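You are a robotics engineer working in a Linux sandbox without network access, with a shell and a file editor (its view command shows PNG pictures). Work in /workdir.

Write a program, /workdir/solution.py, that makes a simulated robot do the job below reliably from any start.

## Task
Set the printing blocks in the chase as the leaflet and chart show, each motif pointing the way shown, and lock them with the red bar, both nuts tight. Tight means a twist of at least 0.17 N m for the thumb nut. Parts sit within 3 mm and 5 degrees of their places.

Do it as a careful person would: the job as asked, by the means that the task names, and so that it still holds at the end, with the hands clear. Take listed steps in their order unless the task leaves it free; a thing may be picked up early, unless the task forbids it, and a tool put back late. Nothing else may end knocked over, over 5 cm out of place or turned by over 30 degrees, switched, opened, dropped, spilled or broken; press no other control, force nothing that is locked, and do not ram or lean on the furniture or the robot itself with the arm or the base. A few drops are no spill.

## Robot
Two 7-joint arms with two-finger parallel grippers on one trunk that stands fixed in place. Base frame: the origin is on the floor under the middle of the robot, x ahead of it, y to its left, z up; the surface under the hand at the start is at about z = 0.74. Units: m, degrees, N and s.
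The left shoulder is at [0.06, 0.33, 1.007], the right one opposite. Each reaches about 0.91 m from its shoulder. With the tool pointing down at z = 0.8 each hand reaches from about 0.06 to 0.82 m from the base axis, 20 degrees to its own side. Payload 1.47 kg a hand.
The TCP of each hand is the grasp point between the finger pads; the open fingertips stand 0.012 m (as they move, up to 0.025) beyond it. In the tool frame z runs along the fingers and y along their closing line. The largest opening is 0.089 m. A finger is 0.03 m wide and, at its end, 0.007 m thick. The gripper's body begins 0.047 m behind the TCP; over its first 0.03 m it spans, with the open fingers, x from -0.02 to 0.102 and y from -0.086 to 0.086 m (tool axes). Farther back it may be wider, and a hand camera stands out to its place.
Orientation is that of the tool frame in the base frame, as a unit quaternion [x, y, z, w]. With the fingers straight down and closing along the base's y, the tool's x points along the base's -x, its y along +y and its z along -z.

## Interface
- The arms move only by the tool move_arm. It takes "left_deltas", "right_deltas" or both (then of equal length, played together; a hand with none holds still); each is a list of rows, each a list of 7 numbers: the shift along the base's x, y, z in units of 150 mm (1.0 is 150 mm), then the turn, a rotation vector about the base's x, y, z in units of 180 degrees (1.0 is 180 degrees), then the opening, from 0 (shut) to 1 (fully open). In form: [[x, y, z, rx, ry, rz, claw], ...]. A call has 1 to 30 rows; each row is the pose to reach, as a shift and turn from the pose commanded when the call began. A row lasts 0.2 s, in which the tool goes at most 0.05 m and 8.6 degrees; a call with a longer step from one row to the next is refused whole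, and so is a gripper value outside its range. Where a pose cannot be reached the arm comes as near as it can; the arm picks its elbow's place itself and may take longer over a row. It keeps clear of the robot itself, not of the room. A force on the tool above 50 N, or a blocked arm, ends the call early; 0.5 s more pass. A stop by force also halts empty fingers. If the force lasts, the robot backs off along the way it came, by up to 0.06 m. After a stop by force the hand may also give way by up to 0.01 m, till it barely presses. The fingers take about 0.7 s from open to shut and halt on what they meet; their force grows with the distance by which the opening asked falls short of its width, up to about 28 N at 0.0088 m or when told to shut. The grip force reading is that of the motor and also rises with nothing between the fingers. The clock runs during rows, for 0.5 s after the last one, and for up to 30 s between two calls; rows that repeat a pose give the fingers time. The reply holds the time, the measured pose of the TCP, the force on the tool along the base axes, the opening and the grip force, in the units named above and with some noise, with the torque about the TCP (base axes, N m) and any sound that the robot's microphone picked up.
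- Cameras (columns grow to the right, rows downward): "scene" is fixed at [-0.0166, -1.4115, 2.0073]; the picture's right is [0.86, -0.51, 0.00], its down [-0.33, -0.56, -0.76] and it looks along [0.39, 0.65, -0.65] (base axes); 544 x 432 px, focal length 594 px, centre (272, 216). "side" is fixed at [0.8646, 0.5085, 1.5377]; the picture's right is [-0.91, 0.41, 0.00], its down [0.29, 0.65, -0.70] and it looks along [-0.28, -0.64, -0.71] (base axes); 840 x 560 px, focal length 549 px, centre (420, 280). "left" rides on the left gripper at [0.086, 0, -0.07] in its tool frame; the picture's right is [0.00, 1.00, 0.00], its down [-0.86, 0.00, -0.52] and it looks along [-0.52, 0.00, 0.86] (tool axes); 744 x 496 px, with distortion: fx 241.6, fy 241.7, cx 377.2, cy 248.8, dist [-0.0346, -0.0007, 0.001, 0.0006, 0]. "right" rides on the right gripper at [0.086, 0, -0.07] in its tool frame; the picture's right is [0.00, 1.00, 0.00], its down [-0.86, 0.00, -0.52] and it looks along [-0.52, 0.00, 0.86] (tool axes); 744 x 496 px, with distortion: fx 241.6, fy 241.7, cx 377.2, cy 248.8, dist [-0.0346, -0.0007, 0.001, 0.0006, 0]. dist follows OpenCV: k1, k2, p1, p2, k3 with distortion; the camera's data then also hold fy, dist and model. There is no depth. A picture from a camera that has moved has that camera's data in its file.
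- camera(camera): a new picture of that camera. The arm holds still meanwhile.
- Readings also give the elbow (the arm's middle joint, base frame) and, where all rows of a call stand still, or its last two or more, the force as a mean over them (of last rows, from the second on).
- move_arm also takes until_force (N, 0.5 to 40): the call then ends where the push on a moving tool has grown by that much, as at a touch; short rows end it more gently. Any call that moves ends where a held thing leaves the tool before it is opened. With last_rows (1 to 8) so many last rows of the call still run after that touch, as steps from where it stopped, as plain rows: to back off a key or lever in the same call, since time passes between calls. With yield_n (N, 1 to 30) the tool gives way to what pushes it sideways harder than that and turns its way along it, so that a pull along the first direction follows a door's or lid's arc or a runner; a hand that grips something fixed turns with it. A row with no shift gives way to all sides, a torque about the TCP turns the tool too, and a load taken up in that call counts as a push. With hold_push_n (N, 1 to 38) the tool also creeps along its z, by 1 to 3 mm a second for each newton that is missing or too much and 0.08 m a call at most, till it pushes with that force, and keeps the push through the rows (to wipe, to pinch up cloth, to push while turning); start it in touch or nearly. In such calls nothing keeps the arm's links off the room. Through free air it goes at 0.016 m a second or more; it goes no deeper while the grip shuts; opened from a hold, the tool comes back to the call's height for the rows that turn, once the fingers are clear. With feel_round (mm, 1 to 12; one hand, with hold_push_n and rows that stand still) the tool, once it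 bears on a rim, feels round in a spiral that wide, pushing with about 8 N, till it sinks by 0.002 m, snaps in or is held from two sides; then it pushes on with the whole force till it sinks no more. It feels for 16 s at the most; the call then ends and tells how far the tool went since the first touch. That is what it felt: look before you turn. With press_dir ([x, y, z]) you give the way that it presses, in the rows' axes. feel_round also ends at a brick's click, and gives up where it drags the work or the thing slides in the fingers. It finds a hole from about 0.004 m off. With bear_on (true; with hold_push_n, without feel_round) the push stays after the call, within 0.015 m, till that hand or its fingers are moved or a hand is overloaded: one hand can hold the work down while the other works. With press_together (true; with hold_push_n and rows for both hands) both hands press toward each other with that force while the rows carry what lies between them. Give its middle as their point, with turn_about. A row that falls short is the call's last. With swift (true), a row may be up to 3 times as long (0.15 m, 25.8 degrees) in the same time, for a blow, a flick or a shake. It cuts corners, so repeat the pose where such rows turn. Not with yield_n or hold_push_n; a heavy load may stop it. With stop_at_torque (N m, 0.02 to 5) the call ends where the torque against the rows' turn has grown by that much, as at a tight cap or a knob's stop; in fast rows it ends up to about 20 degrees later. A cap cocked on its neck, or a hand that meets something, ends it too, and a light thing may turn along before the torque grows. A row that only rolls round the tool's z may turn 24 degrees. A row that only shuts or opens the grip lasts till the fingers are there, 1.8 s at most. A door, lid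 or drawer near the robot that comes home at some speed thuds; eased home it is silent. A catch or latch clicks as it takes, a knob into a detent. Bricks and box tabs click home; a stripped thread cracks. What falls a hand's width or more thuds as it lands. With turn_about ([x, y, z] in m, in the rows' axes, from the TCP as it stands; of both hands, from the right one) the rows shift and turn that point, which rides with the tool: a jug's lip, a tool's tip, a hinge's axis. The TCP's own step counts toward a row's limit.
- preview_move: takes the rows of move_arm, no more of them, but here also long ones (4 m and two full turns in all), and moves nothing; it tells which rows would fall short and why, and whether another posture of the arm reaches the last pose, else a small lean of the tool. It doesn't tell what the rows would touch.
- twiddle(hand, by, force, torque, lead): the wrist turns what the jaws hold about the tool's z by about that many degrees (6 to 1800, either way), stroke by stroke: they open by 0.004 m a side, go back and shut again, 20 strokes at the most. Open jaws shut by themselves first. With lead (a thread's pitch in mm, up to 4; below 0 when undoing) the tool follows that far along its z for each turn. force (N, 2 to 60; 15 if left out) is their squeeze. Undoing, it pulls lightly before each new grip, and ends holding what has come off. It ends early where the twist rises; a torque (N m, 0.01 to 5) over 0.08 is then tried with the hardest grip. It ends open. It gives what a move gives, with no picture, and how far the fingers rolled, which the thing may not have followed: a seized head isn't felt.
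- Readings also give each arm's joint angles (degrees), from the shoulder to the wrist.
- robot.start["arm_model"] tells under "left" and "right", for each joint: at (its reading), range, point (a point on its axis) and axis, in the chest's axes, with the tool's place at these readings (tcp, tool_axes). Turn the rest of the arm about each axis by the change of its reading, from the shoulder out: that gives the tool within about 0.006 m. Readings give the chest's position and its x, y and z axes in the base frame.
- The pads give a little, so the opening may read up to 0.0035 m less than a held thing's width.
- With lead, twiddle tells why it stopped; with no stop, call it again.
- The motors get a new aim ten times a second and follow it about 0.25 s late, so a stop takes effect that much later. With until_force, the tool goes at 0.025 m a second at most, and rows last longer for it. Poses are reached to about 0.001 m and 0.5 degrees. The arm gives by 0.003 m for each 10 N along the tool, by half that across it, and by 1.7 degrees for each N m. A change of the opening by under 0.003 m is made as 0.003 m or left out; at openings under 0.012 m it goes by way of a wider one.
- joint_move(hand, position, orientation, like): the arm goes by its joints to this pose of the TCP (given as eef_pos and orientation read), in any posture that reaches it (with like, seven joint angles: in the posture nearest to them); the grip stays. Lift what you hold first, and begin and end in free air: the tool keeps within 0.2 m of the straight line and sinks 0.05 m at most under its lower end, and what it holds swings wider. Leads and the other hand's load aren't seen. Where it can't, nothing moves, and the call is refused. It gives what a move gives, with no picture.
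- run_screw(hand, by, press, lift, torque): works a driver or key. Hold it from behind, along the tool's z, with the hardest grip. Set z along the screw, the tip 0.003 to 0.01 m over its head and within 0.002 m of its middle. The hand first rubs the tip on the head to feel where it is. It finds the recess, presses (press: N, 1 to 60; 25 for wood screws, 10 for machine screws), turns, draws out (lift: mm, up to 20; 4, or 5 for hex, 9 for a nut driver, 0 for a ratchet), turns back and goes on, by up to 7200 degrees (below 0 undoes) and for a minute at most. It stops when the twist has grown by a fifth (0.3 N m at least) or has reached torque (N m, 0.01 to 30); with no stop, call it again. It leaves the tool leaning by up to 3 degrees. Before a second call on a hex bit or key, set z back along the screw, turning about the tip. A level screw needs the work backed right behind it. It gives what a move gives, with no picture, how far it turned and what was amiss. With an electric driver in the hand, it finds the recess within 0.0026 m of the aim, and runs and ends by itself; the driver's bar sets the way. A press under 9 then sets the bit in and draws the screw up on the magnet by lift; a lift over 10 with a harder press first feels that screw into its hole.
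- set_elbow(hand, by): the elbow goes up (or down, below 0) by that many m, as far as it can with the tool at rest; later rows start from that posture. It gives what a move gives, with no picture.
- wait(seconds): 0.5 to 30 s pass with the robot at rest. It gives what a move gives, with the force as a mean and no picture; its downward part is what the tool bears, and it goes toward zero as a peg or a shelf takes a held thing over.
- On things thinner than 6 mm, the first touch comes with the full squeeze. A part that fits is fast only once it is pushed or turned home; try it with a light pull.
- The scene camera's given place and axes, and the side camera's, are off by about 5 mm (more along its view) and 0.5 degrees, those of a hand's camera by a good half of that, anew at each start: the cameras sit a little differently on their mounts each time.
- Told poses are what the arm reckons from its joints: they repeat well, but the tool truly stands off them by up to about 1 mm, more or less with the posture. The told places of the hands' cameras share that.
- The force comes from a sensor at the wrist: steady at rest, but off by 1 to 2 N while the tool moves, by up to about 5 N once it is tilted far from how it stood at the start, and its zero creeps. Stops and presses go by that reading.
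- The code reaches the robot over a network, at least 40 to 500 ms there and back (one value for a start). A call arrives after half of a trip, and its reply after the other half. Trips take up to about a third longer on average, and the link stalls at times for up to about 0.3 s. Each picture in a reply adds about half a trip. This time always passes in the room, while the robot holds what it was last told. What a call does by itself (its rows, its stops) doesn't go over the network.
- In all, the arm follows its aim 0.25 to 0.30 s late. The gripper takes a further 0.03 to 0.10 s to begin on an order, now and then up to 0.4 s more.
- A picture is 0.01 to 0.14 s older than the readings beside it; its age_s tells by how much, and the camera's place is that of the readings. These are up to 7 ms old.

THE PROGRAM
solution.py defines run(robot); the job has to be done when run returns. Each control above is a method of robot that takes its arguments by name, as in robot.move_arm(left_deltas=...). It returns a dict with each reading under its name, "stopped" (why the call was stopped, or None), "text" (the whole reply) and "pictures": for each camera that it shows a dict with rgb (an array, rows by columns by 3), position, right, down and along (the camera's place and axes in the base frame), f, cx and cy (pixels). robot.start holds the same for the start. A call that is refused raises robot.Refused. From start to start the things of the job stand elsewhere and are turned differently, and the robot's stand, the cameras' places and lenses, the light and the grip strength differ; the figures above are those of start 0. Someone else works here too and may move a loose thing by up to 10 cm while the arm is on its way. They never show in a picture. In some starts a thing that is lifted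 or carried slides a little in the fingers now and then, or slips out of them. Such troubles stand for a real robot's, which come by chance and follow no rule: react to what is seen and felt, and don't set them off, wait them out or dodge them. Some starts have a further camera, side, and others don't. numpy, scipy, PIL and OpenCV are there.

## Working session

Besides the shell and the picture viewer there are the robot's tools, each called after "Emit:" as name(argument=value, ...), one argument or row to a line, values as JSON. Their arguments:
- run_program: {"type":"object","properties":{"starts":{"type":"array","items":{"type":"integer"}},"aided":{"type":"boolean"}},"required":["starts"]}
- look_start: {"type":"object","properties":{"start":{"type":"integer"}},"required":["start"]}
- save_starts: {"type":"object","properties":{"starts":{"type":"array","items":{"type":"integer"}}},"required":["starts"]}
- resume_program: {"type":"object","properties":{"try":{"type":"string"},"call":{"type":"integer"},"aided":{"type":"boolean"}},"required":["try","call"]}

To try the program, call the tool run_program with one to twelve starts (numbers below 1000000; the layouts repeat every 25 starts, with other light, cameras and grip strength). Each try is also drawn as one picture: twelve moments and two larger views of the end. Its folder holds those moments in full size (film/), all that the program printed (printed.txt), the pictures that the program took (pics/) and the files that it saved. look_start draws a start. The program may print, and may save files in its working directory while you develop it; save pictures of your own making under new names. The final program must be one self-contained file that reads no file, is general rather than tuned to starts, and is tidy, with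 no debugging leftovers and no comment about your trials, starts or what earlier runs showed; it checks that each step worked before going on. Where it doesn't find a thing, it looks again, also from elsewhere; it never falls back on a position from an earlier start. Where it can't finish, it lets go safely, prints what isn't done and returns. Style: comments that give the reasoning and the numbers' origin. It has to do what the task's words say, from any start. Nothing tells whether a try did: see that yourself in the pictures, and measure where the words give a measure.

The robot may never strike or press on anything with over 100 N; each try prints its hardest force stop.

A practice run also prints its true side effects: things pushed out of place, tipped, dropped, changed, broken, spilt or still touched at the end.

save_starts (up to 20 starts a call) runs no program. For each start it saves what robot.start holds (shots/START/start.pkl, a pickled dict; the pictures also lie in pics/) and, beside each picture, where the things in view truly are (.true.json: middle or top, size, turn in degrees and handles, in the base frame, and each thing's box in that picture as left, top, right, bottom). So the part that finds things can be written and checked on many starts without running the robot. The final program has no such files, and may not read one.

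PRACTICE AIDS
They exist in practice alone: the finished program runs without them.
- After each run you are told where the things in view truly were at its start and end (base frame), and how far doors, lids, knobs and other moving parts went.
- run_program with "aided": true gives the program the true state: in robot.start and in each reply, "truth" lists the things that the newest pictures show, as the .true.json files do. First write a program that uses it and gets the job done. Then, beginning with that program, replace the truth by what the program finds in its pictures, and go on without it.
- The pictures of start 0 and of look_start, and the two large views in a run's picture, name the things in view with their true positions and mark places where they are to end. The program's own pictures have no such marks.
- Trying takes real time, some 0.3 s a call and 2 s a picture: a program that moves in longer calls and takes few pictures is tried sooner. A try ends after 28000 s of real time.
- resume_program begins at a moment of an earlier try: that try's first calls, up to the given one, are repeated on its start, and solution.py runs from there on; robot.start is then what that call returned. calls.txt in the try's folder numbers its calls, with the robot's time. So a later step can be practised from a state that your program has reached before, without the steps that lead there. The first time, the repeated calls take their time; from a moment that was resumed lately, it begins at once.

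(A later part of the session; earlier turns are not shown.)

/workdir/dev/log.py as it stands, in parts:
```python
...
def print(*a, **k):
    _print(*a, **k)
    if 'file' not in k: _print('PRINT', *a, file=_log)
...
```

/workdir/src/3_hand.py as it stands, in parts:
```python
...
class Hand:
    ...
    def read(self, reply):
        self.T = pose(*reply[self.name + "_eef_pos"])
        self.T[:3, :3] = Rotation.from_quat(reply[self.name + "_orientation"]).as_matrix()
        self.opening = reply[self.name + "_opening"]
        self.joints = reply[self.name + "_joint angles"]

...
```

```bash
cd /workdir; grep -n -B10 -A12 "isn't where" runs/022_start41/log.txt | cut -c1-260; echo ------; grep -n -B10 -A12 "isn't where" runs/022_start45/log.txt | cut -c1-260
```

```text
169-   = next_move direct True cost 0.6 right leaf(383.8 -129.5 740.0 y34.0 t0.0) lean 0 width 40 drop (635.0 -107.3 748.0 y-0.2 t0.0) 0.4s
170-  pick leaf(383.8 -129.5 740.0 y34.0 t0.0) 
171-      .99 205s move r [672.1 -111.2 868.0] h-0.1 o48.1 g0 F [-0.1, -0.3, 0.1] tz0.000 [14 42  8 74 -5 65 22] e1.19  
172-      .100 207s join r [383.5 -129.6 869.6] h33.9 o48.1 g0 F [0.2, -0.6, 0.0] tz0.000 [ 26  -9   5 144   1  44  -3] e1.30  
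173-      .101 208s move r [384.3 -129.5 817.1] h33.9 o48.1 g0 F [0.2, -0.5, 0.0] tz0.000 [ 26  -1   6 146   0  35  -2] e1.30  
174-      [shot 21 right call 102 ]
175-      fit leaf [21] pre 0.57 score 0.05 (387.5 -170.5 740.0 y116.5 t0.0) d [ 0.1 -1.7 -0. ] [0.  0.  2.5]
176-      fit leaf [21] pre 0.51 score 0.00 (346.0 -111.0 740.0 y-61.0 t0.0) d [0. 0. 0.] [ 0.  0. -0.]
177-      fit leaf [21] pre 0.48 score 0.01 (372.7 -151.5 740.0 y34.2 t0.0) d [ 1.  0. -0.] [0.  0.  0.2]
178-      fit leaf [21] pre 0.42 score 0.00 (280.4 -91.9 740.0 y-121.0 t0.0) d [-0.  0.  0.] [0. 0. 0.]
179:PRINT the leaf of column 1: the leaf isn't where it was
180-  get_clear
181-      .103 210s move r [384.2 -129.6 817.1] h33.9 o55.9 g0 F [0.0, -0.3, 0.1] tz0.000 [ 26  -1   6 146   0  35  -2] e1.30  
182-      .104 212s move r [384.0 -129.6 862.1] h33.9 o55.9 g0 F [0.2, -0.4, 0.0] tz-0.010 [ 26  -7   6 144   1  44  -3] e1.30  
183-  survey
184-  overview 
185-      .105 213s move r [384.2 -129.4 870.1] h33.9 o88.8 g0 F [0.0, -0.4, 0.0] tz-0.010 [ 26  -8   6 143   1  46  -3] e1.30  
186-      .106 216s join r [370.3 -420.2 939.8] h0.1 o88.8 g0 F [0.3, -0.2, 0.1] tz0.010 [-55 -55  34 164  52  52 -58] e1.21  
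187-      .107 217s move r [370.3 -420.2 939.8] h0.1 o88.8 g0 F [0.1, -0.2, 0.2] tz0.010 [-55 -55  34 164  52  52 -58] e1.21  
188-      [shot 22 right call 108 ]
189-      .109 220s join r [620.2 -400.3 940.2] h-0.1 o88.8 g0 F [-0.1, -0.7, 0.2] tz0.030 [ 22   6 -30 124  15  26 -19] e1.29  
190-      .110 221s move r [620.2 -399.3 940.0] h0.3 o88.8 g0 F [0.1, -0.5, 0.1] tz0.030 [ 22   6 -30 124  14  26 -18] e1.29  
191-      [shot 23 right call 111 ]
------
172-      fit chase [31] pre 0.56 score 0.85 (700.8 -99.8 738.9 y0.1 t0.2) d [ 0.4  1.1 -1.1] [-0.1  0.2  0. ]
173-      fit spacer [31] pre 1.00 score 0.99 (690.1 -193.1 747.2 y-179.7 t0.2) d [0.8 0.4 0. ] [ 0.  -0.   0.2]
174-   = offset [-0.8 -0.3] 0.1s
175-  work_on the flower of column 1
176-   = next_move direct True cost 1.0 right flower(422.9 -223.7 740.2 y12.4 t0.0) lean 0 width 40 drop (674.4 -7.9 748.0 y0.0 t0.0) 1.1s
177-  pick flower(422.9 -223.7 740.2 y12.4 t0.0) 
178-      .124 285s move r [660.1 -194.1 870.5] h0.1 o48.4 g0 F [0.3, -0.1, -0.2] tz0.010 [12 33  1 87  0 59 13] e1.22  
179-      .125 288s join r [422.3 -223.1 869.8] h12.2 o48.4 g0 F [-0.2, 0.0, 0.0] tz0.010 [ 13  -9   4 144   1  45   4] e1.30  
180-      .126 289s move r [423.5 -225.0 816.9] h12.4 o48.4 g0 F [0.2, -0.1, 0.0] tz0.010 [ 12  -2   4 147   0  35   4] e1.30  
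181-      [shot 32 right call 127 ]
182:PRINT the flower of column 1: the flower isn't where it was
183-  get_clear
184-      .128 291s move r [423.6 -224.9 817.2] h12.9 o56.3 g0 F [0.1, 0.0, -0.1] tz0.020 [ 13  -2   4 147   0  35   3] e1.30  
185-      .129 293s move r [423.5 -224.1 862.6] h12.9 o56.3 g0 F [0.3, 0.1, -0.2] tz0.010 [ 13  -8   4 145   1  43   3] e1.30  
186-  survey
187-  overview 
188-      .130 295s move r [423.3 -223.9 869.8] h12.9 o88.8 g0 F [0.2, 0.0, -0.1] tz0.010 [ 13  -9   4 144   1  45   3] e1.30  
189-      .131 297s join r [369.6 -420.7 939.8] h0.2 o88.8 g0 F [0.3, 0.0, -0.2] tz0.020 [-55 -55  34 164  52  52 -58] e1.21  
190-      .132 298s move r [370.5 -419.5 939.9] h-0.0 o88.8 g0 F [0.2, 0.0, 0.0] tz0.010 [-55 -55  34 165  52  52 -57] e1.21  
191-      [shot 33 right call 133 ]
192-      .134 302s join r [620.6 -400.2 940.3] h0.1 o88.8 g0 F [0.2, -0.3, 0.0] tz0.030 [ 24   7 -32 124  15  26 -19] e1.29  
193-      .135 303s move r [619.5 -399.7 939.3] h-0.3 o88.8 g0 F [0.1, -0.2, 0.2] tz0.030 [ 24   6 -32 125  14  25 -18] e1.29  
194-      [shot 34 right call 136 ]
```

```bash
cd /workdir; for r in runs/022_start*; do echo $r; grep -A2 "since the first touch" $r/log.txt | cut -c1-90,140-260 ; done | head -90
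```

```text
runs/022_start37
      .308 570s move l [523.7 -16.0 790.4] h-18.9 o24.3 g22 F [0.7, 0.1, 0.7] tz0.030 [ 33nt since the first touch: [-0.0003, 0.0001, -0.0003] | stopped in row 3 (left hand): it sank and bears again, or is held 
      .309 571s move l [523.7 -16.0 790.4] h-18.9 o32.7 g0 F [0.1, 0.3, 0.0] tz0.010 [ 33 
      .310 573s move l [523.4 -16.0 835.9] h-18.9 o32.7 g0 F [-0.2, 0.3, -0.4] tz0.000 [ 3
--
      .401 734s move r [523.4 -184.5 790.1] h-0.1 o24.3 g22 F [0.5, -0.6, 0.5] tz0.000 [  went since the first touch: [-0.0009, -0.0004, -0.0026] | stopped in row 3 (right hand): it sank and bears again, or is h
      .402 734s move r [523.3 -184.5 790.0] h-0.1 o32.7 g0 F [0.7, -0.4, 0.2] tz-0.010 [  
      .403 736s move r [523.6 -184.4 835.4] h-0.1 o32.7 g0 F [0.6, -0.3, 0.1] tz0.010 [  9
runs/022_start38
      .302 694s move l [524.5 85.1 791.0] h-20.4 o24.3 g28 F [-0.9, 0.0, 1.6] tz0.020 [ 20nt since the first touch: [-0.001, 0.0003, -0.0031] | stopped in row 3 (left hand): it sank and bears again, or is held f
      .303 695s move l [524.5 85.1 791.0] h-20.4 o32.7 g0 F [-0.2, 0.0, 0.5] tz0.000 [ 20 
      .304 697s move l [524.4 85.3 835.5] h-20.3 o32.7 g0 F [-0.4, -0.1, 0.3] tz0.000 [ 20
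--
      .393 881s move l [524.0 -85.4 791.5] h-40.5 o24.8 g28 F [-0.7, 0.2, 1.0] tz0.020 [41ce the first touch: [-0.0003, 0.0007, -0.0026] | stopped in row 3 (left hand): it sank and bears again, or is held from t
      .394 883s move l [524.0 -85.3 791.5] h-40.5 o32.4 g0 F [-0.6, 0.2, 0.4] tz0.010 [41 
      .395 885s move l [524.2 -85.3 836.1] h-40.5 o32.4 g0 F [-0.5, 0.2, 0.4] tz0.000 [41 
runs/022_start39
      .312 664s move l [524.2 84.2 788.8] h-20.2 o24.4 g25 F [1.3, -0.3, 0.5] tz0.000 [ 24nt since the first touch: [0.0001, 0.0006, -0.0032] | stopped in row 3 (left hand): it sank and bears again, or is held f
      .313 665s move l [524.1 84.2 788.6] h-20.2 o32.5 g0 F [0.7, 0.0, 0.0] tz0.000 [ 24  
      .314 667s move l [524.6 84.0 834.2] h-20.2 o32.5 g0 F [0.7, -0.3, -0.5] tz-0.020 [ 2
--
      .403 840s move l [522.1 -85.2 791.0] h-39.8 o24.4 g25 F [2.2, -0.3, 0.4] tz0.000 [41ce the first touch: [0.0, 0.0001, -0.0005] | stopped in row 3 (left hand): it sank and bears again, or is held from two s
      .404 841s move l [521.9 -85.2 791.0] h-39.8 o32.8 g0 F [1.0, 0.0, -0.3] tz-0.010 [41
      .405 842s move l [522.1 -85.4 836.3] h-39.8 o32.8 g0 F [0.7, 0.1, -0.1] tz-0.010 [41
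runs/022_start41
      .361 711s move r [520.8 -116.2 789.9] h19.1 o24.4 g28 F [-1.4, -4.3, 10.4] tz-0.020 ol went since the first touch: [-0.0018, -0.0005, -0.0009]
      .362 712s move r [520.8 -116.2 789.9] h19.1 o32.6 g0 F [0.6, -1.1, 0.1] tz0.000 [ 25
      .363 714s move r [518.7 -115.5 828.6] h19.6 o32.6 g0 F [0.5, -1.1, -0.1] tz0.000 [ 2
--
      .496 939s move r [522.2 -285.4 791.1] h-0.2 o24.8 g28 F [0.8, -1.4, -0.3] tz0.000 [  went since the first touch: [-0.0002, -0.0001, -0.0002] | stopped in row 3 (right hand): it sank and bears again, or is 
      .497 940s move r [522.2 -285.4 791.1] h-0.3 o32.6 g0 F [0.3, -1.6, -0.4] tz0.010 [  
      .498 941s move r [521.9 -285.3 836.0] h-0.3 o32.6 g0 F [0.3, -1.5, -0.6] tz0.000 [  
runs/022_start42
      .361 754s move r [522.9 84.3 792.2] h39.5 o24.8 g28 F [0.3, 0.4, 0.5] tz-0.010 [40 4e the first touch: [-0.0004, -0.0004, -0.0001] | stopped in row 3 (right hand): it sank and bears again, or is held from 
      .362 755s move r [522.8 84.3 792.1] h39.5 o32.8 g0 F [0.0, 0.3, 0.2] tz0.010 [40 40 
      .363 756s move r [523.1 84.5 837.3] h39.5 o32.8 g0 F [-0.1, -0.2, 0.1] tz0.010 [40 3
--
      .455 942s move l [521.4 -84.2 792.4] h-36.3 o24.5 g28 F [0.7, -0.1, 5.5] tz-0.010 [ went since the first touch: [-0.0012, 0.0006, -0.0003]
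      .456 943s move l [521.4 -84.0 792.4] h-36.1 o32.8 g0 F [-0.4, 0.6, -0.4] tz-0.010 [ 
      .457 945s move l [518.9 -83.4 832.9] h-36.3 o32.8 g0 F [-0.5, 0.6, -0.5] tz0.000 [ 2
runs/022_start43
      .319 678s move l [522.5 -15.4 789.9] h-20.6 o24.4 g23 F [0.0, -0.2, 0.3] tz-0.020 [ went since the first touch: [-0.0003, 0.0001, -0.0006] | stopped in row 3 (left hand): it sank and bears again, or is hel
      .320 679s move l [522.5 -15.3 789.9] h-20.6 o32.9 g0 F [0.0, 0.0, 0.2] tz-0.020 [ 34
      .321 681s move l [522.9 -15.5 834.9] h-20.6 o32.9 g0 F [0.0, 0.0, 0.0] tz-0.020 [ 33
--
      .412 871s move r [521.3 -184.9 790.5] h-1.1 o24.8 g22 F [-1.4, 1.2, 11.0] tz-0.020 [l went since the first touch: [-0.0014, -0.0003, -0.0012]
      .413 872s move r [521.8 -185.3 790.4] h-1.0 o32.9 g0 F [0.1, 1.1, -0.5] tz-0.020 [ 1
      .414 874s move r [520.3 -187.2 828.6] h-1.0 o32.9 g0 F [-0.3, 0.8, -0.5] tz-0.030 [ 
runs/022_start44
      .362 726s move l [522.8 -115.0 790.5] h-40.0 o24.8 g28 F [0.0, -0.2, 0.4] tz0.000 [4nce the first touch: [-0.001, 0.0001, -0.0028] | stopped in row 3 (left hand): it sank and bears again, or is held from t
      .363 728s move l [522.8 -115.0 790.5] h-40.1 o32.8 g0 F [-0.1, 0.5, -0.1] tz0.000 [4
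      .364 729s move l [523.0 -115.1 835.8] h-40.1 o32.8 g0 F [-0.2, 0.3, -0.3] tz0.000 [4
--
      .455 909s move r [521.7 -285.7 792.2] h-0.4 o24.8 g28 F [0.7, 0.2, 0.4] tz-0.010 [  went since the first touch: [-0.0001, -0.0001, -0.0004] | stopped in row 3 (right hand): it sank and bears again, or is h
      .456 910s move r [521.7 -285.7 792.1] h-0.4 o32.8 g0 F [0.1, -0.1, -0.1] tz-0.010 [ 
      .457 912s move r [521.8 -285.5 837.3] h-0.4 o32.8 g0 F [-0.1, 0.0, -0.3] tz-0.020 [ 
runs/022_start45
      .589 1267s move r [522.6 -14.7 791.3] h39.9 o24.9 g28 F [0.9, -0.2, -0.1] tz0.020 [  went since the first touch: [-0.0004, -0.0003, -0.0002] | stopped in row 3 (right hand): it sank and bears again, or is 
      .590 1268s move r [522.6 -14.8 791.2] h39.9 o32.8 g0 F [0.3, -0.2, -0.3] tz0.020 [ 3
      .591 1270s move r [522.5 -14.2 836.4] h39.9 o32.8 g0 F [0.3, -0.2, -0.5] tz0.000 [ 3
--
      .680 1453s move r [522.1 -184.8 790.5] h-0.0 o24.9 g28 F [0.5, 0.2, 0.6] tz0.010 [ 1went since the first touch: [-0.0001, -0.0001, -0.0003] | stopped in row 3 (right hand): it sank and bears again, or is h
      .681 1455s move r [522.1 -184.8 790.5] h-0.0 o32.5 g0 F [0.2, 0.0, -0.2] tz0.020 [ 1
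      .682 1456s move r [521.9 -185.5 835.7] h-0.0 o32.5 g0 F [0.3, 0.1, 0.0] tz0.010 [ 12
```

```bash
cd /workdir; grep -n "find_loose" runs/022_start41/log.txt | cut -c1-700; grep -n "find_loose" runs/022_start45/log.txt | cut -c1-700; ls runs/022_start45; ls runs | tail -12
```

```text
35:   = find_loose [] sp(811,54,738 t0)0.50 le(384,-130,740 t0)0.56 fl(445,-397,740 t0)0.58 fl(492,-33,740 t0)0.61 sp(687,-558,739 t0)0.63 tu(355,133,740 t0)0.68 nu(644,23,738 t0)0.70 tu(549,128,739 t0)0.70 le(792,143,739 t0)0.80 le(732,253,739 t0)0.80 fl(618,-491,740 t0)0.82 fl(617,-574,740 t0)0.83 tu(527,-421,740 t0)0.84 tu(748,-548,740 t0)0.84 ba(767,-184,738 t0)0.85 le(418,-578,741 t0)0.86 nu(645,-422,739 t0)0.89 20.2s
212:   = find_loose [] fl(445,-398,740 t0)0.59 le(345,-191,740 t0)0.62 nu(644,23,739 t0)0.67 tu(354,133,740 t0)0.68 tu(549,128,740 t0)0.71 le(792,143,739 t0)0.81 fl(619,-491,740 t0)0.83 tu(527,-421,740 t0)0.83 tu(748,-548,740 t0)0.83 le(732,252,739 t0)0.84 fl(617,-574,740 t0)0.85 nu(645,-422,739 t0)0.87 ba(767,-184,738 t0)0.87 le(418,-578,741 t0)0.89 14.7s
683:   = find_loose ['nut', 'nut on its rim'] nu(645,-422,739 t0)0.88 2.3s
35:   = find_loose ['nut', 'nut on its rim'] tu(397,-365,741 t0)0.51 nu(612,-349,739 t0)0.55 fl(761,8,740 t0)0.57 tu(623,132,740 t0)0.59 sp(465,366,738 t0)0.61 le(805,-337,740 t0)0.64 fl(423,-224,741 t0)0.65 fl(693,-316,741 t0)0.65 tu(473,-151,740 t0)0.67 ba(768,-147,739 t0)0.70 sp(496,-452,740 t0)0.70 tu(629,-450,740 t0)0.71 fl(565,-505,741 t0)0.71 le(607,307,739 t0)0.72 le(757,185,740 t0)0.76 le(371,218,740 t0)0.84 20.3s
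91:   = find_loose [] sp(465,366,738 t0)0.53 tu(473,-151,740 t0)0.57 tu(397,-365,741 t0)0.58 tu(623,132,739 t0)0.59 fl(761,10,739 t0)0.61 fl(423,-224,740 t0)0.62 sp(496,-452,739 t0)0.64 nu(612,-349,739 t0)0.66 fl(693,-316,740 t0)0.66 le(757,185,739 t0)0.67 le(607,307,739 t0)0.67 tu(629,-450,740 t0)0.67 ba(768,-147,738 t0)0.69 le(371,218,740 t0)0.70 nu(363,8,740 t0)0.70 le(805,-337,740 t0)0.74 fl(565,-505,740 t0)0.74 38.8s
215:   = find_loose ['nut', 'nut on its rim'] tu(397,-365,741 t0)0.48 fl(761,8,740 t0)0.55 tu(623,131,740 t0)0.55 nu(612,-349,739 t0)0.58 le(804,-337,740 t0)0.62 fl(693,-316,741 t0)0.63 fl(365,-279,740 t0)0.66 ba(768,-147,739 t0)0.67 tu(473,-151,740 t0)0.67 tu(628,-450,740 t0)0.72 le(607,307,739 t0)0.75 le(756,185,740 t0)0.76 fl(565,-505,741 t0)0.77 le(371,218,741 t0)0.85 15.9s
289:   = find_loose [] tu(397,-365,741 t0)0.57 tu(623,132,740 t0)0.58 tu(473,-151,740 t0)0.58 fl(365,-279,740 t0)0.61 fl(761,9,739 t0)0.62 tu(628,-450,740 t0)0.66 le(757,185,739 t0)0.66 nu(612,-349,739 t0)0.67 fl(693,-316,740 t0)0.68 ba(768,-147,738 t0)0.69 le(371,218,740 t0)0.69 le(607,307,739 t0)0.70 nu(363,8,740 t0)0.71 fl(565,-505,740 t0)0.74 le(805,-337,740 t0)0.74 33.9s
412:   = find_loose ['nut', 'nut on its rim'] tu(397,-365,741 t0)0.49 nu(612,-349,740 t0)0.53 tu(623,132,740 t0)0.54 fl(761,9,740 t0)0.62 le(607,307,739 t0)0.67 fl(365,-279,740 t0)0.67 le(805,-336,740 t0)0.69 tu(629,-450,740 t0)0.69 fl(565,-505,741 t0)0.75 tu(473,-151,740 t0)0.76 ba(768,-147,739 t0)0.76 le(757,185,739 t0)0.76 16.1s
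484:   = find_loose [] tu(397,-365,741 t0)0.59 tu(623,132,739 t0)0.59 tu(473,-151,740 t0)0.61 fl(761,10,739 t0)0.63 nu(612,-349,739 t0)0.66 le(608,306,739 t0)0.66 tu(629,-450,740 t0)0.67 fl(365,-279,740 t0)0.67 le(757,185,739 t0)0.68 nu(363,9,740 t0)0.69 ba(768,-147,738 t0)0.72 fl(565,-505,741 t0)0.74 le(805,-336,740 t0)0.79 32.8s
calls.txt
film
film.png
fits.pkl
log.txt
pics
printed.txt
shots.pkl
solution.py
020_start33
020_start34
020_start35
021_start36
022_start37
022_start38
022_start39
022_start41
022_start42
022_start43
022_start44
022_start45
```

```bash
cd /workdir; cat src/[1-9]*.py > /tmp/f.py; awk '{ if (length($0) > 110) print NR": "length($0) }' /tmp/f.py | wc -l;  awk '{ if (length($0) > 100) print NR": "length($0) }' /tmp/f.py | wc -l; awk '{ if (length($0) > 120) print NR": "length($0) }' /tmp/f.py; python - <<'E'
import ast,re,collections
src=open('/tmp/f.py').read(); t=ast.parse(src)
names=collections.Counter(re.findall(r'[A-Za-z_]\w*',src))
for n in ast.walk(t):
    if isinstance(n,(ast.FunctionDef,ast.ClassDef)) and names[n.name]<2: print('unused def',n.name)
    if isinstance(n,ast.Name) and isinstance(n.ctx,ast.Store) and names[n.id]<2: print('unused name',n.id,n.lineno)
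    if isinstance(n,ast.Attribute) and isinstance(n.ctx,ast.Store) and names[n.attr]<2: print('unused attr',n.attr,n.lineno)
    if isinstance(n,(ast.Import,ast.ImportFrom)):
        for a in n.names:
            if names[a.asname or a.name]<2: print('unused import',a.name)
    if isinstance(n,ast.FunctionDef):
        st={x.id for x in ast.walk(n) if isinstance(x,ast.Name) and isinstance(x.ctx,ast.Store)}|{a.arg for a in n.args.args}
        ld={x.id for x in ast.walk(n) if isinstance(x,ast.Name) and isinstance(x.ctx,ast.Load)}
        if st-ld-{'_','self'}: print('unused local',n.name,st-ld-{'_','self'})
        if not ast.get_docstring(n) and n.end_lineno-n.lineno>6: print('no doc',n.name,n.end_lineno-n.lineno)
E
cat dev/common.py; cat dev/stress.py; cat dev/events.sh
```

```text
15
63
480: 122
975: 121
unused def run
unused name RAIL_TOP 31
no doc __init__ 11
no doc project 8
no doc __init__ 10
no doc __init__ 9
no doc set_down 7
import pickle, glob, json, os, sys, numpy as np, cv2
def load_src(*names):
    g={}
    for f in sorted(glob.glob('/workdir/src/*.py')):
        if not names or os.path.basename(f)[0] in names:
            exec(compile(open(f).read(), f, 'exec'), g)
    return g
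def shots(path):
    out=[]
    with open(os.path.join('/workdir/runs',path,'shots.pkl'),'rb') as f:
        while True:
            try: out.append(pickle.load(f))
            except EOFError: return out
def truth(s):
    th={}
    for f in glob.glob(f'/workdir/shots/{s%25}/pics/*.true.json'):
        for t in json.load(open(f))['things']: th[(t['name'],tuple(t['centre']))]=t
    return list(th.values())
def sheet(imgs, cols, name):
    h=max(i.shape[0] for i in imgs); w=max(i.shape[1] for i in imgs)
    rows=(len(imgs)+cols-1)//cols
    out=np.zeros((rows*h,cols*w,3),np.uint8)
    for k,i in enumerate(imgs):
        if i.ndim==2: i=np.dstack([i]*3)
        out[k//cols*h:k//cols*h+i.shape[0], k%cols*w:k%cols*w+i.shape[1]]=np.clip(i,0,255)
    cv2.imwrite(name,out[...,::-1])
def pickles(path,name):
    out=[]
    with open(os.path.join('/workdir/runs',path,name),'rb') as f:
        while True:
            try: out.append(pickle.load(f))
            except EOFError: return out
def load_views(G,path):
    out=[]
    files=sorted((f for f in glob.glob(f'/workdir/runs/{path}/pics/*.png') if '/000_' not in f),key=lambda f:int(os.path.basename(f).split('_')[0]))
    for x in shots(path):
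        if 'rgb' not in x['pic']:
            f=files[len(out)]; assert x['h'] in f
            x['pic']['rgb']=cv2.imread(f)[...,::-1]
        v=G['View'](x['pic'],x['tool'],x['opening'],x['mount'],x['table']); v.h=x['h']; v.mount=x['mount']; v.number=len(out)
        out.append(v)
    return out
def overlay(G,v,things,zoom=3,pad=25,others=(),box=None):
    im=cv2.resize(v.rgb.astype(np.uint8),None,fx=zoom,fy=zoom,interpolation=cv2.INTER_CUBIC)
    alluv=[]
    for t in things:
        p,uv,n,k=v.find_edges(t,others,2.5)
        m=v.project(G['transform'](t.T,p)) if len(p) else np.zeros((0,2))
        for a,b in zip(m,uv):
            cv2.circle(im,tuple(np.round((a+.5)*zoom-.5).astype(int).tolist()),1,(255,0,0),-1)
            cv2.circle(im,tuple(np.round((b+.5)*zoom-.5).astype(int).tolist()),1,(0,255,255),-1)
        alluv.append(v.project(G['transform'](t.T,t.shape.edges[:,0])))
    a=np.vstack(alluv); lo=np.maximum(a.min(0)-pad,0).astype(int)*zoom; hi=(a.max(0)+pad).astype(int)*zoom
    if box: lo=np.array(box[:2])*zoom; hi=np.array(box[2:])*zoom
    return im[lo[1]:hi[1],lo[0]:hi[0]]

# ---- development only: let parts fall on the way, to exercise the recovery
_rng = np.random.default_rng(int(_time.time() * 1000) % 2**31)
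STRESS = dict(p=dict(flower=.2, leaf=.2, tulip=.2, spacer=.5, nut=.45, bar=.4), left=10)
_bring = Job.bring
def _dropping_bring(self, part, grip, drop):
    hand = self.hand
    poses = hand.route(raised(drop @ grip.T, HOVER))
    if STRESS['left'] and len(poses) > 6 and _rng.random() < STRESS['p'].get(part.kind, 0):
        STRESS['left'] -= 1
        k = int(_rng.integers(max(3, len(poses) - 6), len(poses)))
        first = max(k - 12, 0)
        if first: hand.play(poses[:first])
        start = hand.aim; seg = (poses + poses[-1:] * 3)[first:k + 3]
        rows = [[*(T[:3, 3] - start[:3, 3]) / 0.15, *Rotation.from_matrix(T[:3, :3] @ start[:3, :3].T).as_rotvec() / np.pi,
                 0.0 if first + i < k - 1 else (grip.width + 0.012) / FULL_OPENING] for i, T in enumerate(seg)]
        hand.read(self.robot.move_arm(**{hand.name + '_deltas': np.array(rows).tolist()})); hand.aim = hand.T
        hand.set_opening(0.0)
        raise Mishap('FORCED DROP of a %s' % part.kind)
    return _bring(self, part, grip, drop)
Job.bring = _dropping_bring
#!/bin/sh
# events.sh NNN : notable events of a batch
for r in /workdir/runs/$1_start*; do
echo "== $(basename $r) grip $(grep -o ' g[0-9]* ' $r/log.txt | tr -d ' g' | sort -n | tail -1) picks $(grep -c '^  pick' $r/log.txt) strokes $(grep '= stroke' $r/log.txt | awk '{printf "%s", ($4=="True")?($3=="0.3"?"F":"T"):($3=="0.3"?"f":".")}')"
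grep "PRINT\|SLID\|Traceback\|Error\|left the tool\|find_strays\|sound\|TRUE" $r/log.txt | grep -v "PRINT.*left the tool" | sed 's/F \[.*e1\.[0-9]*//; s/; the commanded.*//; s/^ *//' | cut -c1-${2:-150}
done
```

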